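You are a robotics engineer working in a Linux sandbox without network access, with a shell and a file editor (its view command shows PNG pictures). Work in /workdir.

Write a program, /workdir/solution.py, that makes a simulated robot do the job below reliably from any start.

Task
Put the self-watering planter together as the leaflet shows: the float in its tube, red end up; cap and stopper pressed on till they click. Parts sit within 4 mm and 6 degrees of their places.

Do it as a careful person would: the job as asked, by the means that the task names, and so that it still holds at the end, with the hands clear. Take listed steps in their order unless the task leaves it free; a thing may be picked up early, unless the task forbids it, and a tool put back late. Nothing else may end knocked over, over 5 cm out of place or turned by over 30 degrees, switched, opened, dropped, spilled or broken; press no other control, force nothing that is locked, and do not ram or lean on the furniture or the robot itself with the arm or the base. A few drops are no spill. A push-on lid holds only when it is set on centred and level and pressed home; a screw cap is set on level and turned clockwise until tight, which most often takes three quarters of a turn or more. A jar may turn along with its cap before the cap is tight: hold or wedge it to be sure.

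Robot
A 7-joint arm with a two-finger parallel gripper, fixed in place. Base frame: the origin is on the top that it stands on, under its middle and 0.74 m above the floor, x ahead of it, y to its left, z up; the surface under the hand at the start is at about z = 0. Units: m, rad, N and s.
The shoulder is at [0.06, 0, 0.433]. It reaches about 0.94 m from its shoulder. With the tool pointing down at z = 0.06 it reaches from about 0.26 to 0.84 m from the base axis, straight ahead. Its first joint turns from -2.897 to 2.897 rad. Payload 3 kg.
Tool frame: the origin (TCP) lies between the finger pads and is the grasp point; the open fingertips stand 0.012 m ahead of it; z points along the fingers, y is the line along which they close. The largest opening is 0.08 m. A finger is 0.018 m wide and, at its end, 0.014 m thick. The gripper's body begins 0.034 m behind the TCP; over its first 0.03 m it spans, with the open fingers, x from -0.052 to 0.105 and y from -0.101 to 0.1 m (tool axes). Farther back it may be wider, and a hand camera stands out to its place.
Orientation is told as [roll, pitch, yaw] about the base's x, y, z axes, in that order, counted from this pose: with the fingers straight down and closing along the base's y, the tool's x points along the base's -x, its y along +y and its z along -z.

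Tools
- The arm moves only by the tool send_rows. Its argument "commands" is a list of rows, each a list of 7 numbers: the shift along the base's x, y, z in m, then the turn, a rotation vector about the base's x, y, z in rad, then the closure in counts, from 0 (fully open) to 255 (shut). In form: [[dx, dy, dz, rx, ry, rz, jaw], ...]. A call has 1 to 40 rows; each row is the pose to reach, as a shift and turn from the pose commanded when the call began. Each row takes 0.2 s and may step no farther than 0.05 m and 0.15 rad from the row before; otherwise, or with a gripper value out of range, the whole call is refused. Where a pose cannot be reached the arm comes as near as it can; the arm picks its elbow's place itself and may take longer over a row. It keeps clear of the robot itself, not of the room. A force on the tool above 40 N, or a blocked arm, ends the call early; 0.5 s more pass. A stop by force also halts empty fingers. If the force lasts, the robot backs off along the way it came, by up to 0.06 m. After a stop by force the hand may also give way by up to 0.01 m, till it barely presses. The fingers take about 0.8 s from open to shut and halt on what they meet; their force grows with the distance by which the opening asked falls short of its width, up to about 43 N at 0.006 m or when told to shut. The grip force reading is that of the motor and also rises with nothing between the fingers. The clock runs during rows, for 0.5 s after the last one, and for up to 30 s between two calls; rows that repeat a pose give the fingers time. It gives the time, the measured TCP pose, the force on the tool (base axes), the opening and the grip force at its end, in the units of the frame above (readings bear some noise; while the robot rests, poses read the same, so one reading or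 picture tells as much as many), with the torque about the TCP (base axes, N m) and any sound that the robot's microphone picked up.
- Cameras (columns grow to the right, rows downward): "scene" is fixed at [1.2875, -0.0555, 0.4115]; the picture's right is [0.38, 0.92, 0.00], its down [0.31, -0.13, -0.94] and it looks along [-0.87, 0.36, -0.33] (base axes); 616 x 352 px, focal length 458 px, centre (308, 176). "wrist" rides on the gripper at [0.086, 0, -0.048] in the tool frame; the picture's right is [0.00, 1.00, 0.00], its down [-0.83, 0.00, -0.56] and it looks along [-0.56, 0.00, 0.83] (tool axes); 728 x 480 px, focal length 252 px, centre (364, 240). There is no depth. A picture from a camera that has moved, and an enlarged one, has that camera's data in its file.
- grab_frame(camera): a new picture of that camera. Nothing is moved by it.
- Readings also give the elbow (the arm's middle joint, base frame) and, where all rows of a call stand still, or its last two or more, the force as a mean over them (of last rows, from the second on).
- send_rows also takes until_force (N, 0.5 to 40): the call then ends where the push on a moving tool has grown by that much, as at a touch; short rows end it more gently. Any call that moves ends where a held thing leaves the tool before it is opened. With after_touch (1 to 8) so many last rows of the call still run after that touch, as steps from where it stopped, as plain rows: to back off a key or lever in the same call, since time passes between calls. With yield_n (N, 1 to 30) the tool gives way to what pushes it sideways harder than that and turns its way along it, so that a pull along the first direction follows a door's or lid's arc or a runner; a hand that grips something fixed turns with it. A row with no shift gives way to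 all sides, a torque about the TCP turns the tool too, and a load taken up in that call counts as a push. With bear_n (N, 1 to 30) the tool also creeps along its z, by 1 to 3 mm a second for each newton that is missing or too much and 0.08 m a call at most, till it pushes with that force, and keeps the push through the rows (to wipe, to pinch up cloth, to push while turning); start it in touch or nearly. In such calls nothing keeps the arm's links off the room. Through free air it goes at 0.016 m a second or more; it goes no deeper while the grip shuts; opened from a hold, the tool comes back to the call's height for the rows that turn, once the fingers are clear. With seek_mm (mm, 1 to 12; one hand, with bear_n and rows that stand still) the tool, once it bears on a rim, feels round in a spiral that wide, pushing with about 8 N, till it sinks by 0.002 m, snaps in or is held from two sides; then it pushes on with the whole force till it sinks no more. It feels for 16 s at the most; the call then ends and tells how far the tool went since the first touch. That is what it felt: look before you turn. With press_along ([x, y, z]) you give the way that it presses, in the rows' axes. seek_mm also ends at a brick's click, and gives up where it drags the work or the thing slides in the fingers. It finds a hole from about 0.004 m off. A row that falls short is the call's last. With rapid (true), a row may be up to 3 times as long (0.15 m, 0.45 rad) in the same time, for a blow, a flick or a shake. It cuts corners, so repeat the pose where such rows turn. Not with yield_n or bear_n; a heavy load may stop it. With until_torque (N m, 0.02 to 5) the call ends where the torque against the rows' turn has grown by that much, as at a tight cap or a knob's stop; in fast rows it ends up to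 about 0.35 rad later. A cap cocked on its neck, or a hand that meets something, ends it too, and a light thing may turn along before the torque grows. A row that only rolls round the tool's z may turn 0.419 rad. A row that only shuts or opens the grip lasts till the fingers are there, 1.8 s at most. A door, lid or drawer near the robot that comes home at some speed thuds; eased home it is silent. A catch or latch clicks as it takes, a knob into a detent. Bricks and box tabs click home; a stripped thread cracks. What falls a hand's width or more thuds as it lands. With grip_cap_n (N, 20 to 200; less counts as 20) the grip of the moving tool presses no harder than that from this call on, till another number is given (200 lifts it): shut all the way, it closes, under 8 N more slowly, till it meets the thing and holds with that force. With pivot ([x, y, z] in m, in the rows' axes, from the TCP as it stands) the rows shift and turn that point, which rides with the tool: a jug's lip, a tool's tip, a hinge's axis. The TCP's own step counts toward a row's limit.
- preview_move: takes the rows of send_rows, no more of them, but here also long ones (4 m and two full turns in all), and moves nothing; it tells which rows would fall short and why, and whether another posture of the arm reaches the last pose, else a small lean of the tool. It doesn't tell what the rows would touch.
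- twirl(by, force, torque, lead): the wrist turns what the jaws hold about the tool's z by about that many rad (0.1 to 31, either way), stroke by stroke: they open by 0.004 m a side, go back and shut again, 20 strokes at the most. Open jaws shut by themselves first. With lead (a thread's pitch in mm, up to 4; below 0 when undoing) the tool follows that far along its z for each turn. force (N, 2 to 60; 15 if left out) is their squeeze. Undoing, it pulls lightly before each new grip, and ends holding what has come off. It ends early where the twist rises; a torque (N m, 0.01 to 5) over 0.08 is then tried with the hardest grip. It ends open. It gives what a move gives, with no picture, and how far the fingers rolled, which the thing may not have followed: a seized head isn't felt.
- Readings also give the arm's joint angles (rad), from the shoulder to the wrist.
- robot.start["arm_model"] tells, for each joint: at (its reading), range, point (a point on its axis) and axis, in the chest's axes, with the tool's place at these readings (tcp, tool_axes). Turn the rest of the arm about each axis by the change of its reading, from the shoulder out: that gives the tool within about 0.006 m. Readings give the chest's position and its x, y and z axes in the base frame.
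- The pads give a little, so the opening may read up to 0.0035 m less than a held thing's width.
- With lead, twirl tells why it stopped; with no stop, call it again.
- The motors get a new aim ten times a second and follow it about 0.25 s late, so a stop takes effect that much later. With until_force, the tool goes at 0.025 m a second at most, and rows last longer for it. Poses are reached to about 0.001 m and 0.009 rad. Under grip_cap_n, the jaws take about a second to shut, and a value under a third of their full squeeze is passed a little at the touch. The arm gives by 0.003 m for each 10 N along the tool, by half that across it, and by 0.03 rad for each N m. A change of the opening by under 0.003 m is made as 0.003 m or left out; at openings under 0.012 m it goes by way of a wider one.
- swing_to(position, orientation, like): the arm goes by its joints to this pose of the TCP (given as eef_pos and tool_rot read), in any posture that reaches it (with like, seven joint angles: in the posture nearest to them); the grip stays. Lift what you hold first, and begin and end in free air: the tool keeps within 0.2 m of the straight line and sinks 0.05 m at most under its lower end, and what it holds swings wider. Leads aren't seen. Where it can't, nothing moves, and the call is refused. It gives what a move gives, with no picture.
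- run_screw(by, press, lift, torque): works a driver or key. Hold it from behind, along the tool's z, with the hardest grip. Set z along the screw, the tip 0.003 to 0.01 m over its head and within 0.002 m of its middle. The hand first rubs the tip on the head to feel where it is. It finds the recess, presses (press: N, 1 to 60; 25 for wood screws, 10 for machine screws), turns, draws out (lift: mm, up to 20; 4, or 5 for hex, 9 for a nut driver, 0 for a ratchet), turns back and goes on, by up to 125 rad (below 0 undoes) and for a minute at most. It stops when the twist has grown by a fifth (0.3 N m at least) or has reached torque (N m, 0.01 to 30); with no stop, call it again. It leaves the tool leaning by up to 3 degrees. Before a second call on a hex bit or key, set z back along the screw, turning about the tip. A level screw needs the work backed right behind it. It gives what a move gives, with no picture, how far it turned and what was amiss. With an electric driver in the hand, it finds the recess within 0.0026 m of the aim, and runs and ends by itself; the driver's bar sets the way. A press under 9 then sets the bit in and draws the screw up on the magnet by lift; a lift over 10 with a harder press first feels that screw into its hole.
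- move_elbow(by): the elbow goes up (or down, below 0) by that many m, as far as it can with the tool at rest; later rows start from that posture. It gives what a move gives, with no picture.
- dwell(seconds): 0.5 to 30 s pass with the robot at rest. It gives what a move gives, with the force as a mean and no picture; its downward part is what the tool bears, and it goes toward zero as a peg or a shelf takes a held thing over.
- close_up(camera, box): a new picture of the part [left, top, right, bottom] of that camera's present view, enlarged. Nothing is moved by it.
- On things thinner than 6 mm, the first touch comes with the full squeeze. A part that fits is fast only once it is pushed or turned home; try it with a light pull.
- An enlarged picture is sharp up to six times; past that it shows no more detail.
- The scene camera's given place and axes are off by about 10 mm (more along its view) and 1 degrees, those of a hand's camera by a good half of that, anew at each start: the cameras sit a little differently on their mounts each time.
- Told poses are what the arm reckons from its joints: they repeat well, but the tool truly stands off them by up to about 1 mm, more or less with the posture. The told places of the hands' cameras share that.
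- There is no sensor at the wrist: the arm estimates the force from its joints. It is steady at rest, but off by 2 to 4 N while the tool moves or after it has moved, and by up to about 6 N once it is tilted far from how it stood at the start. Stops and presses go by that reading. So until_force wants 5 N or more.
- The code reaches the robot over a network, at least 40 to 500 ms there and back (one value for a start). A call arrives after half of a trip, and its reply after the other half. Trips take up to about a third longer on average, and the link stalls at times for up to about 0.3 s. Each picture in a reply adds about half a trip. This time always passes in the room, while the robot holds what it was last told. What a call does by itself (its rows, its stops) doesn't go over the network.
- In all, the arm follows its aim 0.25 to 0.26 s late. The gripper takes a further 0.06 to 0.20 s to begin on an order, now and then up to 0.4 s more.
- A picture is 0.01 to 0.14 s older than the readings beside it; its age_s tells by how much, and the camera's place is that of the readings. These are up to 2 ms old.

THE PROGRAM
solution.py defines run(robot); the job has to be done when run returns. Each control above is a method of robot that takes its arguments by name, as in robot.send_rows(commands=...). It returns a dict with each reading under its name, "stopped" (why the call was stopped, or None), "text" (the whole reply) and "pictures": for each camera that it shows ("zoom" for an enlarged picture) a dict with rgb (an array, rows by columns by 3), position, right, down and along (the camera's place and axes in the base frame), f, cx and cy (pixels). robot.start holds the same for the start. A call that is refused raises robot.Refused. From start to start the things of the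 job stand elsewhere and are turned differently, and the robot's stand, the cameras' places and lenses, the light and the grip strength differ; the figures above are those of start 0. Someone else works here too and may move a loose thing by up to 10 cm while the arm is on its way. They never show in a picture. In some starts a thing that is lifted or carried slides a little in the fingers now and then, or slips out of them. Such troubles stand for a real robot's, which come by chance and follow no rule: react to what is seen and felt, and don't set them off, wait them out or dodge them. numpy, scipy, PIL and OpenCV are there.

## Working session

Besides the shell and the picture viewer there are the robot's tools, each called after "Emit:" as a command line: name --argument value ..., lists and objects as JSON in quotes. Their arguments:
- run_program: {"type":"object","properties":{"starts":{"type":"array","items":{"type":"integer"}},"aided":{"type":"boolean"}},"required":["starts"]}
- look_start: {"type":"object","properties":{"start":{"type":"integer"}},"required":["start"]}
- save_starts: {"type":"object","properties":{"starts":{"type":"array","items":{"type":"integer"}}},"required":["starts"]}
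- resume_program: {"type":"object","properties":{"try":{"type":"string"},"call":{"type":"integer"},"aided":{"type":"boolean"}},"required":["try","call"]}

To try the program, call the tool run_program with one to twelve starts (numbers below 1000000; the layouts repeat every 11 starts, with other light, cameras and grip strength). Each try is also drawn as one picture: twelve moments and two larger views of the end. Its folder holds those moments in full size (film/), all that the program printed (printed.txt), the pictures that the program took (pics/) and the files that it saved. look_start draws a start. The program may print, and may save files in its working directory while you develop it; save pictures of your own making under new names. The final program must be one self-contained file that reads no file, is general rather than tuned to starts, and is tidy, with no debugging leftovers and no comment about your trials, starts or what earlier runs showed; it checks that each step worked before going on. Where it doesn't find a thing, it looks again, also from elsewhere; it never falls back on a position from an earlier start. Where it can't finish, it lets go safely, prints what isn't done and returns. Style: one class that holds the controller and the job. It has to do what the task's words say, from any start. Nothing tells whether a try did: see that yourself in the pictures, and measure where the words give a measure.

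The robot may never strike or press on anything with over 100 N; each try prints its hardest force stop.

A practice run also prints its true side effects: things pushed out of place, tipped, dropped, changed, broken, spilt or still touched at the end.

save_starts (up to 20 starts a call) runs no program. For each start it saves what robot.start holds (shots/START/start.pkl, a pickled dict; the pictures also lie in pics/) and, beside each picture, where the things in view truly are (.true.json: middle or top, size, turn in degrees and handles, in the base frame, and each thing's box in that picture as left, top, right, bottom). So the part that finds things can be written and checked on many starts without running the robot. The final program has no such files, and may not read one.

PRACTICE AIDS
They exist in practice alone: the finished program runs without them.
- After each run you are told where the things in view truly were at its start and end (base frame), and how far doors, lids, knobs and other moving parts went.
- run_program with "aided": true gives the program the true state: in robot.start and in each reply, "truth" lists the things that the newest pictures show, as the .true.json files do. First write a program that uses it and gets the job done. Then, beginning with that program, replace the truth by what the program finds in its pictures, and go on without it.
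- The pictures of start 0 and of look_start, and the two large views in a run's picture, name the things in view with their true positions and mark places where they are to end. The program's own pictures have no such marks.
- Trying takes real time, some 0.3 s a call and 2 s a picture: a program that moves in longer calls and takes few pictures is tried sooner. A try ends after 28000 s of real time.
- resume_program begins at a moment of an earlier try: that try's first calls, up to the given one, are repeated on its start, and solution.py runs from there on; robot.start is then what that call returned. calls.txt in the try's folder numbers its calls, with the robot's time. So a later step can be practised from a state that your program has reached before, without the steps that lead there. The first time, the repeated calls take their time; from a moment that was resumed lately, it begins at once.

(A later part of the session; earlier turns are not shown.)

```bash
cd /workdir; cat src/c_vision.py
```

```text
# ---------------------------------------------------------------- vision

# How much a pixel looks like a colour, from its log(red/green), log(blue/green) and brightness.
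COLOURS = {
    'teal': lambda r, b, v: ramp(r, -0.04, -0.2) * ramp(b, 0.33, 0.22) * ramp(b, -0.3, -0.18),
    'clay': lambda r, b, v: ramp(r + 0.35 * b, 0.05, 0.12) * ramp(r - b, 0.25, 0.5) * ramp(r, 0.85, 0.7),
    'wood': lambda r, b, v: ramp(r - b, 0.08, 0.2) * ramp(r, 0.3, 0.24) * ramp(r, -0.04, 0.02),
    'blue': lambda r, b, v: ramp(r, -0.2, -0.45) * ramp(b, 0.15, 0.3),
    'green': lambda r, b, v: ramp(r, -0.05, -0.3) * ramp(b, -0.2, -0.4),
    'red': lambda r, b, v: ramp(r, 0.5, 0.9),
    'pink': lambda r, b, v: ramp(r + b, 0.08, 0.25),
    'black': lambda r, b, v: ramp(v, 85, 45) * ramp(abs(r - b), 0.45, 0.2) * ramp(abs(r), 0.3, 0.15),
    'soil': lambda r, b, v: ramp(r + 0.35 * b, 0.09, 0.17) * ramp(r + b, -0.32, -0.16) * ramp(v, 115, 75),
    'smoke': lambda r, b, v: ramp(b - r, -0.2, 0.0) * ramp(b - r, 0.35, 0.22) * ramp(v, 45, 70),
}


def colour_cast(rgb):
    """The gains that make the nearly grey pixels of a picture grey."""
    pixels = rgb[::4, ::4].reshape(-1, 3) + 1.0
    grey = pixels[(np.ptp(pixels, axis=1) < 0.22 * pixels.max(1)) & (pixels.min(1) > 70)]
    return 1 / np.median(grey / grey.mean(1, keepdims=True), axis=0)


def make_view(picture, gains, mount):
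    """A picture with its camera; told is the camera's given frame, eye the corrected one."""
    axes = np.stack([picture['right'], picture['down'], picture['along']], 1)
    told = frame(picture['position'], Rotation.from_matrix(axes).as_matrix())
    exposure = np.clip(165 / np.percentile(picture['rgb'][::4, ::4].mean(-1), 85), 1, 2)
    height, width = picture['rgb'].shape[:2]
    return SimpleNamespace(rgb=(picture['rgb'] * gains * exposure).astype(np.float32), told=told, eye=told @ mount,
                           f=picture['f'], centre=np.array([picture['cx'], picture['cy']]) - 0.5, maps={},
                           grain=np.sqrt(max(1.0, picture['f'] / 252)), depth=np.full((height // 4, width // 4), 9.0))


def screened(view, bodies):
    """The view, knowing what the bodies (frame, boxes) hide from it."""
    rows, columns = view.depth.shape
    directions = rays(view, np.stack(np.meshgrid(np.arange(columns), np.arange(rows)), -1) * 4 + 1.5)
    depth = np.full(view.depth.shape, 9.0)
    for place, boxes in bodies:
        start, along = local(place, view.eye[:3, 3]), directions @ place[:3, :3] + 1e-9
        for middle, half in boxes:
            a, b = (middle - half - start) / along, (middle + half - start) / along
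            enter, leave = np.minimum(a, b).max(-1), np.maximum(a, b).min(-1)
            depth = np.minimum(depth, np.where((enter < leave) & (enter > 0), enter, 9.0))
    return SimpleNamespace(**{**vars(view), 'depth': np.minimum(view.depth, cv2.erode(depth, np.ones((3, 3))))})


def rays(view, pixels):
    slope = (pixels - view.centre) / view.f
    return np.concatenate([slope, np.ones_like(slope[..., :1])], -1) @ view.eye[:3, :3].T


def project(view, points):
    seen = local(view.eye, points)
    return view.centre + view.f * seen[..., :2] / np.maximum(seen[..., 2:], 0.005)


def in_sight(view, points):
    pixels, depth = project(view, points), local(view.eye, points)[..., 2]
    limit = np.array(view.rgb.shape[1::-1])
    cell = (np.clip(pixels, 0, limit - 1) // 4).astype(int)
    inside = ((pixels > 5) & (pixels < limit - 6)).all(-1)
    return inside & (depth > 0.02) & (depth < view.depth[cell[..., 1], cell[..., 0]])


def sample(image, pixels):
    flat = pixels.reshape(-1, 2).astype(np.float32)
    padded = np.resize(flat, (len(flat) // 1024 + 1, 1024, 2))
    values = cv2.remap(image, padded, None, cv2.INTER_LINEAR, borderMode=cv2.BORDER_REPLICATE)
    return values.reshape(-1, *image.shape[2:])[:len(flat)].reshape(*pixels.shape[:-1], *image.shape[2:])


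def likeness(view, colour):
    if not view.maps:
        smooth = cv2.GaussianBlur(view.rgb, (0, 0), 0.6 * view.grain)
        log = np.log(smooth + 6)
        view.maps['tones'] = log[..., 0] - log[..., 1], log[..., 2] - log[..., 1], smooth.mean(-1)
    if colour not in view.maps:
        view.maps[colour] = COLOURS[colour](*view.maps['tones']).astype(np.float32)
    return view.maps[colour]


def polygon_sides(polygon):
    """Length and outward normal of each side."""
    sides = np.roll(polygon, -1, 0) - polygon
    lengths = norm(sides) + 1e-9
    normals = sides[:, ::-1] * [1, -1] / lengths[:, None]
    return lengths, normals * np.sign(((polygon - polygon.mean(0)) * normals).sum())


def within(polygon, pixels):
    return ((pixels[:, None] - polygon) * polygon_sides(polygon)[1]).sum(-1).max(1) < 0.5


def outline(view, looks, place, count=140):
    """A silhouette as far as it is in sight: its points, their outward normals in the picture and their colours."""
    loops = []
    for solid, colour in looks.solids:
        points = apply(place, solid)
        hull = cv2.convexHull(project(view, points).astype(np.float32), returnPoints=False)[:, 0]
        loops.append((points[hull], colour, None))
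    covers = [project(view, loop[0]) for loop in loops]
    for rims in looks.holes:
        for rim, other in (rims, rims[::-1]):
            loops.append((apply(place, rim), looks.colour, project(view, apply(place, other))))
    spacing = sum(polygon_sides(cover)[0].sum() for cover in covers) / count
    out = []
    for index, (loop, colour, opening) in enumerate(loops):
        lengths, normals = polygon_sides(project(view, loop))
        ends = np.cumsum(lengths)
        along = np.arange(spacing / 2, ends[-1], spacing)
        side = np.searchsorted(ends, along)
        share = ((ends[side] - along) / lengths[side])[:, None]
        points, normals = loop[side] * share + np.roll(loop, -1, 0)[side] * (1 - share), normals[side]
        pixels, keep = project(view, points), np.ones(len(side), bool)
        for other, cover in enumerate(covers):
            if other != (index if opening is None else 0) and loops[other][1] != 'clear':
                keep &= ~within(cover, pixels)
        if opening is not None:
            keep, normals = keep & within(opening, pixels), -normals
        if looks.sunk and index == 0:
            keep &= ((project(view, points + 0.007 * UP) - pixels) * normals).sum(1) > 0
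        out.append((points[keep], normals[keep], np.full(keep.sum(), colour)))
    points, normals, colours = (np.concatenate(column) for column in zip(*out))
    seen = in_sight(view, points)
    return SimpleNamespace(points=points[seen], normals=normals[seen], colours=colours[seen],
                           share=seen.sum() / max(len(seen), 1))


def find_edges(view, line, reach):
    """How far (pixels) the picture's edge lies from each point of an outline, up to reach (m); nan where none shows."""
    unit = view.grain / 2
    steps = int(max(reach * view.f / np.median(local(view.eye, line.points)[:, 2]) / unit, 3)) + 6
    offsets = np.arange(-steps, steps + 1) * unit
    pixels = project(view, line.points)[:, None] + offsets[:, None] * line.normals[:, None]
    sideways = 3 * unit * line.normals[:, None, ::-1] * [1, -1]
    profile = sum(sample(view.rgb, pixels + k * sideways) for k in (-1, 0, 1)) / 3
    slope = norm(profile[:, 8:-4] - profile[:, 4:-8])
    change = np.ones_like(slope)
    for colour in set(line.colours) - {'clear'}:
        like = sample(likeness(view, colour), pixels[line.colours == colour])
        change[line.colours == colour] = (like[:, :-12] + like[:, 2:-10] - like[:, 12:] - like[:, 10:-2]) / 2
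    offsets = offsets[6:-6]
    peak = np.zeros(slope.shape, bool)
    peak[:, 1:-1] = (slope[:, 1:-1] >= slope[:, :-2]) & (slope[:, 1:-1] > slope[:, 2:])
    merit = (peak & (change > 0.3) & (slope > 7)) * change * np.sqrt(slope) * (1 - 0.5 * abs(offsets) / offsets[-1])
    rows, best = np.arange(len(slope)), np.clip(merit.argmax(1), 1, len(offsets) - 2)
    before, at, after = (slope[rows, best + k] for k in (-1, 0, 1))
    fine = 0.5 * (before - after) / np.minimum(before - 2 * at + after, -1e-6)
    return np.where(merit.max(1) > 0, offsets[best] + unit * fine, np.nan)


def support(view, looks, place):
    """The share of a silhouette that the picture bears out; it counts less where little of it is in sight."""
    line = outline(view, looks, place)
    own = line.colours == looks.colour
    if own.sum() < 12:
        return 0.0
    slack = max(view.grain, 0.001 * view.f / local(view.eye, place[:3, 3])[2])
    return np.mean(abs(find_edges(view, line, 0.0012)[own]) < slack) * min(1, line.share / 0.6)


def edge_terms(view, looks, place, reach):
    """Misfits of an outline, the points they belong to, and how a shift of each point changes its misfit."""
    line = outline(view, looks, place)
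    if len(line.points) < 10:
        return np.zeros(0), np.zeros((0, 3)), np.zeros((0, 3))
    misfit = find_edges(view, line, reach)
    found = np.isfinite(misfit)
    seen, normals = local(view.eye, line.points[found]), line.normals[found]
    gradient = np.c_[normals, -(normals * seen[:, :2]).sum(1) / seen[:, 2]] * view.f / seen[:, 2:]
    return misfit[found] / view.grain, line.points[found], gradient @ view.eye[:3, :3].T / view.grain


def motion_terms(points, gradient, pivot):
    gradient = gradient @ pivot[:3, :3]
    return np.c_[gradient, np.cross(local(pivot, points), gradient)]


def nudged(place, pivot, step):
    return pivot @ frame(step[:3], turn(step[3:])) @ np.linalg.inv(pivot) @ place


def robust_step(terms, misfit, give, moved, scale):
    """One reweighted least-squares step; give is how far each unknown is expected to stray from where it began."""
    terms, step = terms * give, np.zeros(len(give))
    for _ in range(5):
        weighted = terms.T / (1 + ((misfit - terms @ step) / scale) ** 2)
        step = np.linalg.solve(weighted @ terms + np.eye(len(give)), weighted @ misfit - moved / (give + 1e-12))
    return step * give


def align(views, looks, place, give, reach=0.004, pivot=None):
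    """Moves a silhouette onto the edges in the views, by shifts and turns in the pivot's frame."""
    pivot = upright(*apply(place, looks.middle)) if pivot is None else pivot
    give, moved = np.array(give, float), np.zeros(6)
    for share in (1, 0.7, 0.4, 0.2, 0.1):
        terms = [edge_terms(view, looks, place, reach * share) for view in views]
        misfit, points, gradient = map(np.concatenate, zip(*terms))
        if len(misfit) > 10:
            step = robust_step(motion_terms(points, gradient, pivot), misfit, give, moved,
                               max(0.4, np.median(abs(misfit))))
            place, moved = nudged(place, pivot, step), moved + step
    return place


def contrast(view, looks, place, shifts=np.zeros((1, 3)), colours=None):
    """How much more a silhouette has its colours inside than outside, for each shift of it."""
    line = outline(view, looks, place, 60)
    margin = 0.8 * search_step(looks) * line.normals @ view.eye[:3, :2].T
    total, seen = np.zeros(len(shifts)), np.zeros(len(shifts))
    for colour in set(line.colours) & (colours or COLOURS.keys()):
        like, own = likeness(view, colour), line.colours == colour
        points = shifts[:, None] + line.points[own]
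        step = sample(like, project(view, points - margin[own])) - sample(like, project(view, points + margin[own]))
        visible = in_sight(view, points)
        total, seen = total + (step * visible).sum(1), seen + visible.sum(1)
    return total / np.maximum(seen, max(12, 0.6 * (line.colours == looks.colour).sum() / max(line.share, 0.01)))


def search_step(looks):
    return np.clip(np.sort(looks.size)[1] / 10, 0.002, 0.008)


def matches(view, looks, rests, near, radius):
    """The places whose silhouettes suit the picture's colours best; rests are the ways to lie at x = y = 0."""
    like, step = likeness(view, looks.colour), search_step(looks)
    line = np.arange(-radius, radius + step, step)
    grid = np.stack(np.meshgrid(near[0] + line, near[1] + line, [0.0]), -1).reshape(-1, 3)
    grid = grid[(abs(project(view, grid + rests[0][2, 3] * UP) - view.centre) < 1.3 * view.centre).all(1)]
    core = looks.solids[0][0]
    core = (0.8 * core + 0.2 * core.mean(0))[::len(core) // 12 + 1]
    found = []
    for rest in rests:
        filled = sample(like, project(view, grid[:, None] + apply(rest, core))).mean(1)
        cells = grid[np.argsort(-filled)[:min((filled > 0.4).sum(), 5000)]]
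        tiles = np.unique(cells // max(0.08, looks.size[0]), axis=0, return_inverse=True)[1].ravel()
        for tile in np.unique(tiles):
            group = cells[tiles == tile]
            scores = contrast(view, looks, frame(group.mean(0)) @ rest, group - group.mean(0), {looks.colour})
            found += [(scores[k], frame(group[k]) @ rest) for k in np.argsort(-scores)[:40] if scores[k] > 0.25]
    best = []
    for _, place in sorted(found, key=lambda entry: -entry[0]):
        if len(best) < 5 and all(norm(apply(place, core.mean(0)) - apply(other, core.mean(0))) > 6 * step
                                 for other in best):
            best.append(place)
    return best


def standing(looks):
    """The ways in which a part may stand, as far as its first solid tells them apart."""
    oblong = looks.size[0] > 1.2 * looks.size[1]
    return [upright(0, 0, 0, yaw) for yaw in (np.arange(24) * np.pi / 24 if oblong else [0])]


def detect(view, looks, rests, near, radius, ground=lambda point: 0.0):
    """(support, place) of whatever resembles a part, the best first; ground gives the level under a point."""
    found = []
    for place in matches(view, looks, [frame(ground(near) * UP) @ rest for rest in rests], near, radius):
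        ray = apply(place, looks.solids[0][0].mean(0)) - view.eye[:3, 3]
        place = frame(ray * (ground(place[:3, 3]) - ground(near)) / ray[2]) @ place
        if looks.symmetry and looks.size[0] < 1.2 * looks.size[1]:
            place = max((place @ upright(0, 0, 0, spin) for spin in np.arange(12) * np.pi / 12),
                        key=lambda spun: contrast(view, looks, spun)[0])
        give = (0.01, 0.01, 0, 0, 0, 0.2 if looks.symmetry or tilt(place) > 0.5 else 0)
        fits = [align([view], looks, place @ upright(0, 0, 0, flip), give, max(0.004, 0.04 * looks.size[0]))
                for flip in ((0, np.pi) if looks.symmetry else (0,))]
        place = max(fits, key=lambda fit: contrast(view, looks, fit)[0])
        found.append((support(view, looks, place), place))
    return sorted(found, key=lambda entry: -entry[0])


def calibrate(sightings, mount):
    """Fits the camera's mount together with the places of things; sightings are (thing, its views)."""
    give = np.concatenate([[0.005] * 3, [0.01] * 3] + [
        [0.01, 0.01, 0.0001, 0, 0, 0.05 if thing.part.symmetry else 0] for thing, _ in sightings])
    moved = np.zeros(len(give))
    for reach in (0.012, 0.008, 0.005, 0.003, 0.002, 0.001, 0.001):
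        terms, misfits = [], []
        for index, (thing, views) in enumerate(sightings, 1):
            for view in views:
                view.eye = view.told @ mount
                misfit, points, gradient = edge_terms(view, thing.part, thing.place, reach)
                rows = np.zeros((len(misfit), len(give)))
                rows[:, :6] = -motion_terms(points, gradient, view.eye)
                rows[:, 6 * index:6 * index + 6] = motion_terms(points, gradient, thing.place)
                terms.append(rows)
                misfits.append(misfit)
        misfit = np.concatenate(misfits)
        step = robust_step(np.vstack(terms), misfit, give, moved, max(0.5, 1.5 * np.median(abs(misfit))))
        moved += step
        mount = mount @ frame(step[:3], turn(step[3:6]))
        for (thing, _), own in zip(sightings, step[6:].reshape(-1, 6)):
            thing.place = nudged(thing.place, thing.place, own)
    return mount


def raised_points(first, second):
    """Points of textured things that stand above the table, from two views side by side."""
    greys = [np.clip(view.rgb.mean(-1), 0, 255).astype(np.uint8) for view in (first, second)]
    clear = [cv2.resize((view.depth > 8).astype(np.uint8), greys[0].shape[::-1]) for view in (first, second)]
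    sift = cv2.SIFT_create(contrastThreshold=0.015, edgeThreshold=15)
    (spots_a, marks_a), (spots_b, marks_b) = map(sift.detectAndCompute, greys, clear)
    if min(len(spots_a), len(spots_b)) < 2 or norm(second.eye[:3, 3] - first.eye[:3, 3]) < 0.03:
        return np.zeros((0, 3))
    pairs = [a for a, b in cv2.BFMatcher().knnMatch(marks_a, marks_b, k=2) if a.distance < 0.75 * b.distance]
    ray_a = rays(first, np.reshape([spots_a[pair.queryIdx].pt for pair in pairs], (-1, 2)))
    ray_b = rays(second, np.reshape([spots_b[pair.trainIdx].pt for pair in pairs], (-1, 2)))
    base, across = second.eye[:3, 3] - first.eye[:3, 3], np.cross(ray_a, ray_b)
    depth = (np.cross(base, ray_b) * across).sum(1) / (norm(across) ** 2 + 1e-12)
    miss = abs(across @ base) / (norm(across) + 1e-12)
    points = first.eye[:3, 3] + depth[:, None] * ray_a
    points = points[(depth > 0.1) & (depth < 0.7) & (miss < 0.006 * depth) & (points[:, 2] > 0.02)]
    return points[cKDTree(points).query_ball_point(points, 0.03, return_length=True) > 3]
```

```bash
cd /workdir; cat src/d_job.py
```

```text
# ---------------------------------------------------------------- the job

def thing(kind):
    """place is None until the thing is seen; carrier is what it is built into."""
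    return SimpleNamespace(part=kind, place=None, carrier=None, missing=True)


def seat(kind, carrier, offset, depth, drop=0.0, clicks=False):
    """Where a part goes in its carrier's frame, how deep it goes in, and from how far above it may be let go."""
    return SimpleNamespace(part=kind, carrier=carrier, offset=frame(offset), depth=depth, drop=drop, clicks=clicks)


class PlanterAssembler:
    def __init__(self, robot):
        self.robot = robot
        self.reading = robot.start
        self.pose = self.measured_pose(None)
        self.jaw = 0.0
        self.clicked = False
        picture = robot.start['pictures']['wrist']
        self.gains = colour_cast(picture['rgb'])
        self.mount = np.eye(4)
        self.camera = np.linalg.inv(tool_frame(self.pose)) @ make_view(picture, 1, self.mount).told
        self.things = [thing(kind) for kind in (TROUGH, DECK, STOPPER, CAP, FLOAT, BOARD, TUBE,
                                                BASKET, BASKET, SEEDLING, SEEDLING)]
        self.trough, self.deck, self.stopper, self.cap, self.float, self.board, self.tube = self.things[:7]
        self.clutter = np.zeros((0, 3))
        self.lowest = 0.3
        self.held = None
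        self.grasp = None

    # ------------------------------------------------------------ moving

    def measured_pose(self, yaw):
        return pose_of(tool_frame(np.r_[self.reading['eef_pos'], self.reading['tool_rot'][::-1]]), yaw)

    def rows_to(self, poses):
        start, rows, before = tool_frame(self.pose), [], np.zeros(3)
        for tool in map(tool_frame, poses):
            rotvec = Rotation.from_matrix(tool[:3, :3] @ start[:3, :3].T).as_rotvec()
            laps = [rotvec * (1 + lap * 2 * np.pi / (norm(rotvec) + 1e-9)) for lap in (0, -1, 1)]
            before = min(laps, key=lambda option: norm(option - before))
            rows.append([float(value) for value in (*(tool[:3, 3] - start[:3, 3]), *before, self.jaw)])
        return rows

    def send(self, poses, **options):
        """One call of rows; True where the hand got to the last pose."""
        self.reading = self.robot.send_rows(commands=self.rows_to(poses), **options)
        self.clicked |= any(sound in str(self.reading.get('heard')) for sound in ('snap', 'click'))
        reached = self.measured_pose(self.pose[3])
        arrived = not self.reading['stopped'] and norm((reached - poses[-1]) * [1, 1, 1, 0.15, 0.15, 0.15]) < 0.008
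        self.pose = np.array(poses[-1]) if arrived else reached
        return arrived

    def move(self, poses, step=0.04, **options):
        """Goes through the poses, halting briefly at corners; False where it was stopped."""
        legs = [self.pose, *poses]
        rows = []
        for index, (a, b) in enumerate(itertools.pairwise(legs)):
            rows += spread([a, b], step, 0.12)
            ahead = (legs[index + 2] - b)[:3] if index + 2 < len(legs) else (a - b)[:3]
            if ahead @ (b - a)[:3] < 0.7 * norm(ahead) * norm((b - a)[:3]):
                rows.append(b)
        while rows:
            count = min(40, int((np.cumsum(abs(np.diff([self.pose, *rows], axis=0))[:, 3:].sum(1)) < 2.8).sum()))
            if not self.send(rows[:count], **options):
                return False
            rows = rows[count:]
        return True

    def grip(self, opening):
        self.jaw = float(255 * (1 - min(opening, 0.08) / 0.08))
        self.send([self.pose])

    def in_reach(self, poses):
        try:
            return not self.robot.preview_move(commands=self.rows_to(poses)).get('would fall short')
        except self.robot.Refused:
            return False

    def holding(self):
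        return self.held is not None and abs(self.reading['finger_gap'] + 0.001 - self.held.part.width) < 0.0045

    # ------------------------------------------------------------ planning

    def obstacles(self, without=None, near=None):
        skins = [apply(item.place, item.part.skin) for item in self.things
                 if item.place is not None and not item.missing and item is not without and item is not self.held]
        points = np.vstack([ROBOT_SKIN, *skins])
        points = np.vstack([np.c_[points, np.zeros(len(points))], np.c_[self.clutter, np.full(len(self.clutter), 0.015)]])
        return points if near is None else points[norm(points[:, :3] - near[:3]) < 0.33]

    def bodies(self, opening, load=None):
        """load: (part, its frame in the tool's) of what the hand carries."""
        return hand_bodies(opening, self.camera) + ([(load[1], load[0].bounds)] if load else [])

    def routes(self, start, goal, opening, load=None, without=None):
        """Ways between two poses, up, round and down, that keep clear of everything; the lowest first."""
        obstacles, hand, loaded = self.obstacles(without), self.bodies(opening), self.bodies(opening, load)
        base = max(start[2], goal[2], self.lowest)
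        for detour, straighten in ((False, False), (True, False), (True, True)):
            for height in np.arange(base, max(base, 0.4) + 0.01, 0.025):
                ends = [np.r_[pose[:2], height, pose[3:]] for pose in (start, goal)]
                middle = sweep(*(eased(end, straighten) for end in ends)) if detour else sweep(*ends)[1:-1]
                level = [ends[0], *middle, ends[1]]
                if (all(strain(pose) < 1 and clearance(pose, loaded, obstacles) > 0.012
                        for pose in [ends[0], *spread(level, 0.02, 0.15)])
                        and all(clearance(pose, hand, obstacles) > 0
                                for leg in ([start, ends[0]], [goal, ends[1]]) for pose in spread(leg, 0.025, 1))):
                    yield [*level, goal]
                    break

    def travel(self, goal, then=()):
        """Goes to a pose, by a way after which the arm can also follow the poses in then."""
        load = self.held and (self.held.part, self.grasp)
        for route in self.routes(self.pose, goal, self.reading['finger_gap'], load):
            if self.in_reach([*route, *then]):
                return self.move(route, 0.03 if load else 0.045)
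        return False

    def ground(self, point):
        on_board = not self.board.missing and (abs(local(self.board.place, point[:3])[:2]) < [0.135, 0.08]).all()
        return 0.009 if on_board else 0.0

    def approaches(self, pose, bodies, obstacles):
        """(clearance, direction) of the better of two ways to leave a pose: straight up, or back along the fingers."""
        least = clearance(pose, bodies, obstacles, 0.012)
        if least < 0.001:
            return least, UP
        ways = []
        for way in (UP, -tool_frame(pose)[:3, 2]):
            ways.append((min(least, *(clearance(shifted(pose, way * distance), bodies, obstacles, 0.012)
                                      for distance in (0.012, 0.028, 0.045, 0.07))), way))
            if ways[-1][0] > least - 0.001:
                break
        return max(ways, key=lambda entry: entry[0])

    def holds(self, item):
        """The ways to take a thing, each with a cost."""
        kind, obstacles = item.part, self.obstacles(near=item.place[:3, 3])
        others = self.obstacles(item, item.place[:3, 3])
        found = []
        for (rank, lean), yaw in itertools.product(enumerate(kind.leans), np.arange(48) * np.pi / 24):
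            height = kind.tips + 0.012 * np.cos(lean) + 0.009 * abs(np.sin(lean))
            tool = item.place @ tool_frame(np.array([0, 0, height, yaw, lean, 0]))
            tool[:3, 3] -= 0.004 * (kind is SEEDLING) * tool[:3, 2] * [1, 1, 0]
            pose = pose_of(tool)
            if strain(pose) > 1:
                continue
            for spare in (0.018, 0.009):
                bodies = self.bodies(kind.width + spare)
                room, way = self.approaches(pose, bodies, obstacles)
                if room > 0.001:
                    room = clearance(pose, bodies, others, 0.012)
                    cost = 0.15 * rank + 3 * strain(pose) ** 2 + 30 * (0.018 - spare) + 0.012 / (room + 0.001)
                    found.append(SimpleNamespace(pose=pose, way=way, opening=kind.width + spare,
                                                 cost=cost + 0.1 * abs(pose[3] - self.pose[3])))
        return sorted(found, key=lambda hold: hold.cost)

    def releases(self, item, grasp, target, yaw):
        """The ways to put a thing that is held so into its seat, each with a cost; yaw is the hand's before."""
        kind, place = item.part, target.carrier.place @ target.offset
        obstacles, bodies = self.obstacles(item, place[:3, 3]), self.bodies(kind.width + 0.007)
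        found = []
        for spin in np.arange(0, 2 * np.pi - 0.01, kind.symmetry or np.pi / 24):
            home = pose_of(place @ upright(0, 0, 0, spin) @ np.linalg.inv(grasp))
            for drop in np.arange(0, target.drop + 0.001, 0.003) if strain(home) < 1 else ():
                pose = shifted(home, drop * UP)
                own = apply(tool_frame(pose) @ grasp, kind.skin)
                room = clearance(pose, bodies, obstacles, 0.012)
                if room > 0.0015:
                    free, way = self.approaches(pose, bodies, np.vstack([obstacles, np.c_[own, np.full(len(own), -0.003)]]))
                    if free > 0.001:
                        cost = 3 * strain(pose) ** 2 + 0.012 / (room + 0.001) + 50 * drop + 0.25 * abs(pose[3] - yaw)
                        found.append(SimpleNamespace(pose=pose, way=way, spin=spin, drop=drop, cost=cost,
                                                     hover=shifted(home, (target.depth + 0.03) * UP)))
                        break
        return sorted(found, key=lambda release: release.cost)

    def way_out(self, item, pose, grasp):
        """Poses that take a grasped thing out from under the robot's plate and off its place, or None."""
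        obstacles = self.obstacles(item, pose)
        loaded = self.bodies(item.part.width, (item.part, grasp))
        raised = shifted(pose, (0.014 if item.part is DECK else 0.04) * UP)
        if item.part is not DECK:
            return [raised]
        for reach, angle in itertools.product(np.arange(0, 0.13, 0.015), np.arange(12) * np.pi / 6):
            out = shifted(raised, reach * np.array([np.cos(angle), np.sin(angle), 0]))
            lift = [raised, out, shifted(out, 0.11 * UP)]
            if (all(strain(step) < 1 and clearance(step, loaded, obstacles) > 0.008 for step in spread(lift[1:], 0.02, 1))
                    and all(clearance(step, loaded, obstacles) > 0.001 for step in spread(lift[:2], 0.01, 1))):
                return lift
        return None

    def plan(self, item, target):
        """The cheapest hold with which the arm can take a thing to its seat, with the way there; or None."""
        holds, options, by_lean = self.holds(item), [], {}
        for hold in holds:
            hold.grasp = np.linalg.inv(tool_frame(hold.pose)) @ item.place
            key = (round(hold.pose[4], 2), round(hold.pose[3], 2) if item.part.symmetry else 0)
            if key not in by_lean:
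                by_lean[key] = self.releases(item, hold.grasp, target, hold.pose[3])
            for release in by_lean[key][:1]:
                options.append([hold.cost + release.cost, hold, release])
        for _ in range(min(len(options), 30)):
            options.sort(key=lambda option: option[0])
            _, hold, release = options.pop(0)
            hold.hover = shifted(hold.pose, 0.055 * hold.way)
            hold.lift = self.way_out(item, hold.pose, hold.grasp)
            if hold.lift:
                grasp = hold.grasp
                for there, back in zip(self.routes(self.pose, hold.hover, hold.opening), itertools.cycle(
                        self.routes(hold.lift[-1], release.hover, item.part.width, (item.part, grasp), item))):
                    if self.in_reach([*there, hold.pose, *hold.lift, *back, release.pose]):
                        hold.route = there
                        return hold
            for option in options:
                option[0] += 1.5 * (norm((option[1].pose - hold.pose)[3:5] * [1, 2]) < 0.3)
        return None

    # ------------------------------------------------------------ looking

    def look(self, around=None):
        """A picture of the wrist camera, enlarged to the given points if there are any."""
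        tool = tool_frame(self.pose)
        if around is None:
            picture = self.robot.grab_frame(camera='wrist')['pictures']['wrist']
        else:
            whole = self.robot.start['pictures']['wrist']
            size = np.array(whole['rgb'].shape[1::-1])
            lens = SimpleNamespace(eye=tool @ self.camera @ self.mount, f=whole['f'], centre=size / 2)
            pixels = project(lens, around)
            low, high = np.clip(pixels.min(0) - 25, 0, size - 120), np.clip(pixels.max(0) + 25, 120, size)
            picture = self.robot.close_up(camera='wrist', box=[int(edge) for edge in (*low, *high)])['pictures']['zoom']
        return screened(make_view(picture, self.gains, self.mount),
                        [(tool, finger_boxes(self.reading['finger_gap'])), (np.eye(4), [MOUNTING_PLATE, POLE])])

    def hover_over(self, point, distance, yaw=None):
        """Brings the camera to look at a point from about that far, as nearly from above as the arm allows."""
        sight = self.camera[:3, :3] @ np.array([0, -0.2, 0.98])
        obstacles, bodies, options = self.obstacles(), self.bodies(0.08), []
        for lean, heading_ in itertools.product((0.4, 0.2, 0.0, -0.2, -0.4, 0.6), np.arange(24) * np.pi / 12):
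            tool = tool_frame(np.array([0, 0, 0, heading_, lean, 0]))
            tool[:3, 3] = point[:3] - apply(tool, self.camera[:3, 3] + distance * sight)
            tool[2, 3] = max(tool[2, 3], self.lowest)
            pose = pose_of(tool)
            if strain(pose) < 0.8 and clearance(pose, bodies, obstacles, 0.04) > 0.03:
                turning = 0.25 * abs(pose[3] - self.pose[3]) if yaw is None else abs(wrap(pose[3] - yaw))
                options.append((2 * abs(lean - 0.4) + strain(pose) + turning, pose))
        return any(self.travel(pose) for _, pose in sorted(options, key=lambda option: option[0])[:12])

    def adopt(self, view, item, near, radius, least=0.62):
        """Searches a view for a thing that isn't where it was, or hasn't been seen yet."""
        ground = self.ground if item.part.size[0] < 0.1 else lambda point: 0.0
        for quality, place in detect(view, item.part, standing(item.part), near, radius, ground):
            taken = any(other is not item and not other.missing and other.part is item.part
                        and norm(other.place[:3, 3] - place[:3, 3]) < 0.025 for other in self.things)
            if quality > least and not taken:
                item.place, item.missing, item.quality = place, False, quality
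< truncated lines 262-277 >
...hings:
            if item.place is None or item.carrier or item is self.held:
                continue
            if norm(item.place[:3, 3] - view.eye[:3, 3]) < 0.45 and outline(view, item.part, item.place).share > 0.4:
                if not item.missing and self.confirm(view, item):
                    shown.append(id(item))
                elif item.missing or contrast(view, item.part, item.place, colours={item.part.colour})[0] < 0.1:
                    if item.part is not TUBE and self.adopt(view, item, item.place[:3, 3], 0.13, 0.7):
                        shown.append(id(item))
        return shown

    def stations(self):
        """Points of the table to look at: round the trough first, then everywhere in reach."""
        picture = self.robot.grab_frame(camera='scene')['pictures']['scene']
        view = make_view(picture, colour_cast(picture['rgb']), np.eye(4))
        _, _, stats, middles = cv2.connectedComponentsWithStats((likeness(view, 'teal') > 0.6).astype(np.uint8))
        first = np.array([0.45, 0.0, 0.0])
        if len(stats) > 1:
            ray = rays(view, middles[1 + stats[1:, cv2.CC_STAT_AREA].argmax()])
            first = (view.eye[:3, 3] + ray * (0.04 - view.eye[2, 3]) / ray[2]) * [1, 1, 0]
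        yield first
        if not self.trough.missing:
            yield from (apply(self.trough.place, [side, 0, 0]) for side in (-0.3, 0.3))
        grid = [SHOULDER * [1, 1, 0] + turn(angle * UP)[:, 0] * radius
                for angle in np.arange(-2.2, 2.3, 0.55) for radius in (0.38, 0.65)]
        yield from sorted(grid, key=lambda point: norm(point - first))

    def survey(self):
        """Finds all things and what stands around them, and calibrates the camera on the way."""
        self.grip(0.08)
        self.move([np.r_[self.pose[:2], max(self.pose[2], 0.33), self.pose[3:]]])
        pairs, views = [], []
        for count, point in enumerate(self.stations()):
            if count > 2 and not any(item.missing for item in self.things):
                break
            if not self.hover_over(point, 0.42, azimuth(point)):
                continue
            first = self.look()
            aside = [shifted(self.pose, side * tool_frame(self.pose)[:3, 1]) for side in (0.04, -0.04)]
            self.move([min(aside, key=strain)])
            pairs.append((first, self.look()))
            views += pairs[-1]
            self.study(views, first)
        self.clutter = self.unexplained(np.vstack([np.zeros((0, 3))] + [raised_points(*pair) for pair in pairs]))
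        self.lowest = 0.0
        small = [item.place[:3, 3] for item in (self.float, self.cap, self.stopper) if not item.missing]
        for point, yaw in zip(small[:1] * 2, (1.5, 3.0)):
            if self.hover_over(point, 0.27, azimuth(point) + yaw):
                views.append(self.look())
                self.study(views, views[-1])
        self.clutter = self.unexplained(np.vstack([np.zeros((0, 3))] + [raised_points(*pair) for pair in pairs]))

    def study(self, views, view):
        """Looks for the things still missing in a new view, and fits the camera's mount to all that is known."""
        if self.trough.missing and self.adopt(view, self.trough, view.eye[:3, 3], 0.5, 0.4):
            self.mount = calibrate([(self.trough, views[-2:])], self.mount)
        for item in self.things[1:]:
            if item.missing and item.part not in (BOARD, TUBE):
                self.adopt(view, item, view.eye[:3, 3], 0.35, 0.8 if item.part is not FLOAT else 0.5)
        if self.board.missing and not self.float.missing and self.adopt(view, self.board, self.float.place[:3, 3], 0.1, 0.5):
            self.board.place = min((self.board.place @ upright(0, 0, 0, flip) for flip in (0, np.pi)),
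                                   key=lambda place: norm(apply(place, FLOAT_SOCKET) - self.float.place[:3, 3]))
        if self.tube.missing and not self.board.missing:
            self.adopt(view, self.tube, apply(self.board.place, TUBE_SOCKET), 0.015)
        known = [item for item in self.things if not item.missing]
        for item in known:
            if item.part.size[0] < 0.1:
                ray = apply(item.place, item.part.solids[0][0].mean(0)) - view.eye[:3, 3]
                item.place = frame(ray * (self.ground(item.place[:3, 3]) - item.place[2, 3]) / ray[2]) @ item.place
        sightings = [(item, [other for other in views if norm(other.eye[:3, 3] - item.place[:3, 3]) < 0.55])
                     for item in known if item.part in (DECK, STOPPER, CAP, BASKET) or len(known) < 5]
        if sightings:
            self.mount = calibrate(sightings, self.mount)
        for other in views:
            other.eye = other.told @ self.mount
        for item in known:
            near = [other for other in views if norm(other.eye[:3, 3] - item.place[:3, 3]) < 0.55]
            item.place = align(near or views, item.part, item.place,
                               (0.01, 0.01, 0, 0, 0, 0.05 * bool(item.part.symmetry)), 0.008)

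    def unexplained(self, points):
        """The points that belong to no known thing, each with a column down to the table."""
        known = np.vstack([ROBOT_SKIN] + [apply(item.place, item.part.skin) for item in self.things if not item.missing])
        points = points[cKDTree(known[:, :2]).query(points[:, :2])[0] > 0.04]
        columns = [np.zeros((0, 3))] + [points[points[:, 2] > drop] - drop * UP for drop in np.arange(0, 0.4, 0.025)]
        return np.unique(np.round(np.vstack(columns) / 0.012), axis=0) * 0.012

    def find(self, item):
        """Looks for a loose thing from above its last place, then from round about."""
        if item.place is None:
            self.survey()
            return not item.missing
        for shift, distance in (((0, 0), 0.24), ((0, 0), 0.36), ((0.1, 0), 0.3), ((-0.1, 0), 0.3), ((0, 0.1), 0.3),
                                ((0, -0.1), 0.3)):
            if self.hover_over(item.place[:3, 3] + [*shift, 0], distance):
                view = self.look()
                if id(item) in self.refresh(view) or self.adopt(view, item, item.place[:3, 3], 0.2):
                    return True
        item.missing = True
        return False

    # ------------------------------------------------------------ handling

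    def pick(self, item, target):
        """Takes a thing with a hold that suits its seat; True once it is lifted."""
        for _ in range(4):
            hold = self.plan(item, target)
            if hold is None:
                return False
            before = self.obstacles(near=hold.pose)
            places = [other.place for other in self.things]
            self.grip(hold.opening)
            if not self.move(hold.route, 0.045):
                continue
            if id(item) not in self.refresh(self.look()) and not self.find(item):
                return False
            moved = any(a is not None and norm(a[:3, 3] - other.place[:3, 3]) > 0.004 for a, other in zip(places, self.things))
            if moved or norm(self.pose - hold.hover) > 1e-6:
                continue
            shift = item.place[:3, 3] - (tool_frame(hold.pose) @ hold.grasp)[:3, 3]
            self.move([shifted(hold.hover, shift)])
            if self.move([shifted(hold.pose, shift)], 0.005, until_force=8) and self.between_fingers(item):
                self.grip(0)
                self.held, self.grasp = item, np.linalg.inv(tool_frame(self.pose)) @ item.place
                self.grasp[1, 3] = hold.grasp[1, 3]
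                if self.holding():
                    self.move([shifted(pose, shift) for pose in hold.lift], 0.012)
                    return self.holding()
                self.held = None
                self.grip(hold.opening)
            self.move([shifted(self.pose, 0.055 * hold.way)], 0.015)
        return False

    def between_fingers(self, item):
        view = self.look()
        place = align([view], item.part, item.place, (0.002, 0.002, 0, 0, 0, 0.02 * bool(item.part.symmetry)), 0.003)
        return (norm(place[:3, 3] - item.place[:3, 3]) < 0.003
                and contrast(view, item.part, place, colours={item.part.colour})[0] > 0.08)

    def shift_assembly(self, base, place):
        """Puts a thing at a new place, along with all that is built into it."""
        change = place @ np.linalg.inv(base.place)
        for item in self.things:
            if item.carrier is base:
                self.shift_assembly(item, change @ item.place)
        base.place = place

    def sight_carrier(self, view, carrier):
        """Refines the place of what a part goes into; False where the view doesn't show it there."""
        covers = [(item.place, item.part.bounds) for item in self.things
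                  if item.carrier and item is not carrier and item.part in (BASKET, SEEDLING, STOPPER, TUBE)
                  and carrier.part is DECK]
        if self.held:
            covers.append((tool_frame(self.pose) @ self.grasp, self.held.part.bounds))
        view, looks = screened(view, covers), carrier.part.seated
        place = align([view], looks, carrier.place, (0.004, 0.004, 0.0005, 0, 0, 0.02 * bool(looks.symmetry)))
        line = outline(view, looks, place)
        seen = support(view, looks, place) > 0.45 * min(1, line.share / 0.6) and len(line.points) > 20
        if seen and (carrier.part is not TROUGH or norm(place[:3, 3] - carrier.place[:3, 3]) > 0.003):
            self.shift_assembly(carrier, place)
        return seen

    def sight_load(self, view):
        """Measures how the held thing lies in the fingers."""
        kind, tool = self.held.part, tool_frame(self.pose)
        give = (0.002, 0.0005, 0.002, 0.01, 0.03, 0.03) if kind is DECK else (0.002, 0.0005, 0.002, 0, 0.03, 0)
        fits = [align([view], kind, tool @ self.grasp, give, reach, tool) for reach in (0.003, 0.012)]
        quality = [support(view, kind, fit) for fit in fits]
        self.grasp = np.linalg.inv(tool) @ fits[int(quality[1] > quality[0] + 0.05)]

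    def insert(self, target):
        """Lowers the held thing into its seat and lets go of it there; False where it is still in the hand or lost."""
        item = self.held
        misses = [(0, 0), (0, 0)] + [1.5e-3 * np.array([np.cos(a), np.sin(a)]) for a in np.arange(6) * np.pi / 3]
        for miss in misses:
            release = next((release for release in self.releases(item, self.grasp, target, self.pose[3])[:8]
                            if self.holding() and self.travel(release.hover, [release.pose])), None)
            if release is None:
                return False
            place = target.carrier.place @ target.offset
            points = np.vstack([apply(tool_frame(self.pose) @ self.grasp, corners(item.part.bounds)),
                                apply(target.carrier.place, corners(target.carrier.part.bounds))])
            view = self.look(None if target.carrier.part.size[0] > 0.1 else points)
            self.sight_load(view)
            if not self.sight_carrier(view, target.carrier):
                self.find_planter()
                continue
            place = frame((*miss, 0)) @ target.carrier.place @ target.offset @ upright(0, 0, 0, release.spin)
            home = pose_of(place @ np.linalg.inv(self.grasp), self.pose[3])
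            self.clicked = False
            if not self.move([shifted(home, (target.depth + 0.02) * UP), shifted(home, (target.depth + 0.005) * UP)], 0.015):
                continue
            self.move([shifted(home, (release.drop or -0.003) * UP)], 0.003, until_force=6)
            height = self.pose[2] - home[2] - release.drop
            if self.holding() and height < max(0.003, 0.7 * target.depth * target.clicks):
                if target.clicks:
                    self.press(home)
                self.let_go(release.way)
                item.place = place @ upright(0, 0, 0, -release.spin * (not item.part.symmetry))
                return True
            self.move([shifted(home, (target.depth + 0.02) * UP)], 0.01)
        return False

    def press(self, home):
        for force in (12, 20, 30):
            if not self.clicked:
                self.move([shifted(home, -(0.002 + force * 0.0004) * UP)], 0.001, until_force=force)

    def let_go(self, way):
        self.grip(self.held.part.width + 0.007)
        self.held = None
        self.move([shifted(self.pose, way * distance) for distance in (0.02, 0.07)], 0.012)

    def find_planter(self):
        pass

    def inspect(self, item, target):
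        """Whether a thing sits in its seat."""
        view = self.look()
        self.sight_carrier(view, target.carrier)
        looks, place = item.part.seated, target.carrier.place @ target.offset
        item.place = align([view], looks, item.place, (0.003, 0.003, 0.002, 0, 0, 0.1 * bool(looks.symmetry)))
        error = local(place, item.place[:3, 3])
        return support(view, looks, item.place) > 0.35 and norm(error) < 0.004

    def build_in(self, target):
        """One step of the leaflet; returns the thing that went into the seat, or None."""
        for _ in range(4):
            loose = [item for item in self.things if item.part is target.part and not item.carrier]
            for item in sorted(loose, key=lambda item: 9 if item.missing else norm(item.place[:2, 3])):
                if (item.missing or item.part is DECK) and not self.find(item):
                    continue
                if self.pick(item, target) and self.insert(target):
                    if self.inspect(item, target):
                        item.carrier = target.carrier
                        return item
                    item.carrier = target.carrier
                    return item
                if self.held:
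                    return None
        return None

    def run(self):
        self.survey()
        if self.hover_over(self.trough.place[:3, 3] + 0.07 * UP, 0.25):
            self.trough.place = align([self.look()], TROUGH, self.trough.place, (0.005, 0.005, 0, 0, 0, 0.03))
        self.trough.place = min((self.trough.place @ upright(0, 0, 0, flip) for flip in (0, np.pi)),
                                key=lambda place: abs(wrap(heading(place) - heading(self.board.place))))
        steps = [seat(DECK, self.trough, (0, 0, 0.058), 0.012), seat(STOPPER, self.deck, (0, 0, 0.015), 0.009, clicks=True),
                 seat(TUBE, self.deck, (GAUGE_HOLE, 0, -0.048), 0.053), seat(FLOAT, self.tube, (0, 0, 0.004), 0.1, 0.045),
                 seat(CAP, self.tube, (0, 0, 0.094), 0.01, clicks=True)]
        steps += [seat(BASKET, self.deck, (x, 0, -0.03), 0.035, 0.003) for x in BASKET_HOLES]
        for target in steps:
            item = self.build_in(target)
            if item is None:
                print('not done:', target.part.name)
                return
            if target.part is BASKET:
                steps.append(seat(SEEDLING, item, (0, 0, 0.004), 0.042, 0.03))
        self.hover_over(self.deck.place[:3, 3], 0.3)


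def run(robot):
    PlanterAssembler(robot).run()
```

```bash
cd /workdir; sed -n 258,282p src/d_job.py; cat dev/trace.py; cat mk.sh; cat dev/lib.py
```

```text
            taken = any(other is not item and not other.missing and other.part is item.part
                        and norm(other.place[:3, 3] - place[:3, 3]) < 0.025 for other in self.things)
            if quality > least and not taken:
                item.place, item.missing, item.quality = place, False, quality
                return True
        return False

    def confirm(self, view, item):
        """Refines a loose thing's place; False where the view doesn't show it there."""
        spin = 0.1 if item.part.symmetry or tilt(item.place) > 0.5 else 0
        place = align([view], item.part, item.place, (0.005, 0.005, 0, 0, 0, spin))
        seen = support(view, item.part, place) > (0.4 if item.part.size[0] > 0.1 else 0.5)
        if seen and (item.part not in (TROUGH, BOARD) or norm(place[:3, 3] - item.place[:3, 3]) > 0.004):
            item.place = place
        return seen

    def refresh(self, view):
        """Brings the places of the loose things in a view up to date; returns those that it shows."""
        shown = []
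        for item in self.things:
            if item.place is None or item.carrier or item is self.held:
                continue
            if norm(item.place[:3, 3] - view.eye[:3, 3]) < 0.45 and outline(view, item.part, item.place).share > 0.4:
                if not item.missing and self.confirm(view, item):
                    shown.append(id(item))


# ---- development only
import pickle, time
_LOG=[]; _T={'truth':[]}
_N={'planter trough':'trough','planter deck':'deck','filler stopper':'stopper','gauge tube':'tube','gauge float':'float','gauge cap':'cap','net basket':'basket','seedling plug':'seedling','seedling board':'board'}
np.set_printoptions(precision=3,suppress=True,linewidth=200)
_F=open('trace.txt','w')
def _p(*a): print(*a,file=_F,flush=True)
def _err(item,place=None):
    place=item.place if place is None else place
    if place is None: return 'None'
    c=apply(place,item.part.middle if item.part is not BOARD else [0,0,.018]); L=[t for t in _T['truth'] if _N.get(t['name'])==item.part.name]
    if not L: return '%s@%s'%(item.part.name,c)
    t=min(L,key=lambda t:norm(c-t['centre']))
    return '%s@%s err%s'%(item.part.name,c,((c-t['centre'])*1e3).round(1))+(' dyaw%.1f'%np.degrees(wrap(heading(place)-np.radians(t['yaw']),item.part.symmetry)) if item.part.symmetry else '')+' tilt%.1f/%s'%(np.degrees(tilt(place)),t['tilt'])
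class _Proxy:
    def __init__(s,r): s._r=r; s.start=r.start; s.Refused=r.Refused; s.n=0
    def __getattr__(s,name):
        def f(**k):
            s.n+=1
            try: r=getattr(s._r,name)(**k)
            except s._r.Refused as e: _p('   #%d REFUSED'%s.n,name,str(e)[:200]); raise
            if r.get('truth') and r.get('pictures'): _T['truth']=r['truth']
            A=_T.get('A')
            if name=='preview_move':
                if r.get('would fall short'): _p('   #%d preview %d rows:'%(s.n,len(k['commands'])),str(r['would fall short'])[:130])
            elif name in('grab_frame','close_up'):
                _LOG.append(dict(tag='c%d'%s.n,pics=r['pictures'],pos=A.reading['eef_pos'],rot=A.reading['tool_rot'],gap=A.reading['finger_gap'],truth=_T['truth'],mount=A.mount,grasp=A.grasp,held=A.held and A.held.part.name,places=[(t.part.name,t.place) for t in A.things]))
            else:
                _p('   #%d t%.0f %s'%(s.n,r['time'],name[:5]),np.array(r['eef_pos']),np.array(r['tool_rot'][::-1]).round(2),'gap',r['finger_gap'],'F',r['wrist_force'],'q',np.array(r['joint angles']).round(1),k.get('until_force',''),r.get('heard') or '',(r['stopped'] or '')[:90])
            return r
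        return f
def _wrap(name,show):
    f=getattr(PlanterAssembler,name)
    def g(self,*a,**k):
        t0=time.process_time(); r=f(self,*a,**k)
        _p(name,'#%d'%self.robot.n,'%.1fs'%(time.process_time()-t0),show(self,r,*a)); return r
    setattr(PlanterAssembler,name,g)
_wrap('study',lambda s,r,*a:(s.mount[:3,3]*1e3).round(1).tolist()+[t.part.name for t in s.things if t.missing])
_wrap('survey',lambda s,r:'\n   '+'\n   '.join(_err(t) for t in s.things))
_wrap('plan',lambda s,r,i,t:(i.part.name,r and (r.pose,round(r.opening,3),r.way,round(r.cost,2))))
_wrap('refresh',lambda s,r,v:[t.part.name for t in s.things if id(t) in r])
_wrap('find',lambda s,r,i:(r,_err(i)))
_wrap('pick',lambda s,r,i,t:(r,i.part.name))
_wrap('between_fingers',lambda s,r,i:(r,_err(i)))
_wrap('sight_load',lambda s,r,v:(_err(s.held,tool_frame(s.pose)@s.grasp),round(support(v,s.held.part,tool_frame(s.pose)@s.grasp),2)))
_wrap('sight_carrier',lambda s,r,v,c:(r,_err(c)))
_wrap('insert',lambda s,r,t:(r,s.clicked))
_wrap('inspect',lambda s,r,i,t:(r,_err(i),(local(t.carrier.place@t.offset,i.place[:3,3])*1e3).round(1)))
for _n in globals().get('_MORE',()): _wrap(_n,lambda s,r,*a:str(r)[:60])
def run(robot):
    A=_T['A']=PlanterAssembler(_Proxy(robot))
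    try: A.run()
    finally: pickle.dump(_LOG,open('log.pkl','wb'))
#!/bin/sh
cd /workdir
if [ "$1" = final ]; then cat src/*.py > solution.py; else cat src/*.py dev/trace.py > solution.py; fi
python3 -m py_compile solution.py && wc -l solution.py
import pickle,glob,sys,time,os
src=''.join(open(f).read() for f in sorted(glob.glob('/workdir/src/*.py')))
exec(compile(src,'/workdir/v/all.py','exec'),globals()); open('/workdir/v/all.py','w').write(src)
np.set_printoptions(precision=3,suppress=True,linewidth=170)
NAMES={'planter trough':TROUGH,'planter deck':DECK,'filler stopper':STOPPER,'gauge tube':TUBE,'gauge float':FLOAT,'gauge cap':CAP,'net basket':BASKET,'seedling plug':SEEDLING,'seedling board':BOARD}
def load(run,mount=np.eye(4)):
    L=pickle.load(open(f'/workdir/runs/{run}/log.pkl','rb')); out={}; gains=None
    for e in L:
        p=e['pics'].get('zoom') or e['pics'].get('wrist')
        if p is None or p['rgb'].shape[1]!=728: continue
        if gains is None: gains=colour_cast(p['rgb'])
        T=frame(e['pos'],Rotation.from_euler('xyz',e['rot']).as_matrix()@FINGERS_DOWN)
        fb=finger_boxes(e['gap']); fb[:,1]+=.001
        v=screened(make_view(p,gains,mount),[(T,fb),(np.eye(4),[MOUNTING_PLATE,POLE,POLE_FLANGE])]); v.truth=e['truth']; v.tool=T; v.gap=e['gap']
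        tag=e['tag']
        while tag in out: tag+="'"
        out[tag]=v
    return out
def true_places(v,part):
    return [upright(t['centre'][0],t['centre'][1],t['foot_top_z'][0],np.radians(t['yaw'])) for t in v.truth if NAMES.get(t['name']) is part]
def draw(v,items,im=None):
    im=np.ascontiguousarray(np.clip(v.rgb,0,255).astype('u1')) if im is None else im
    for part,place in items:
        for u in project(v,outline(v,part,place).points): cv2.circle(im,tuple(np.round(u*16).astype(int).tolist()),10,(255,0,255),-1,cv2.LINE_AA,4)
    return im
def sheet(ims,cols,scale=1,out='/workdir/v/a.png'):
    ims=[cv2.resize(i,None,fx=scale,fy=scale,interpolation=cv2.INTER_AREA) for i in ims]
    while len(ims)%cols: ims.append(ims[0]*0)
    cv2.imwrite(out,np.vstack([np.hstack(ims[i:i+cols]) for i in range(0,len(ims),cols)])[:,:,::-1])
RUNS=['010_start0','010_start8','011_start4','011_start7','011_start3']
```

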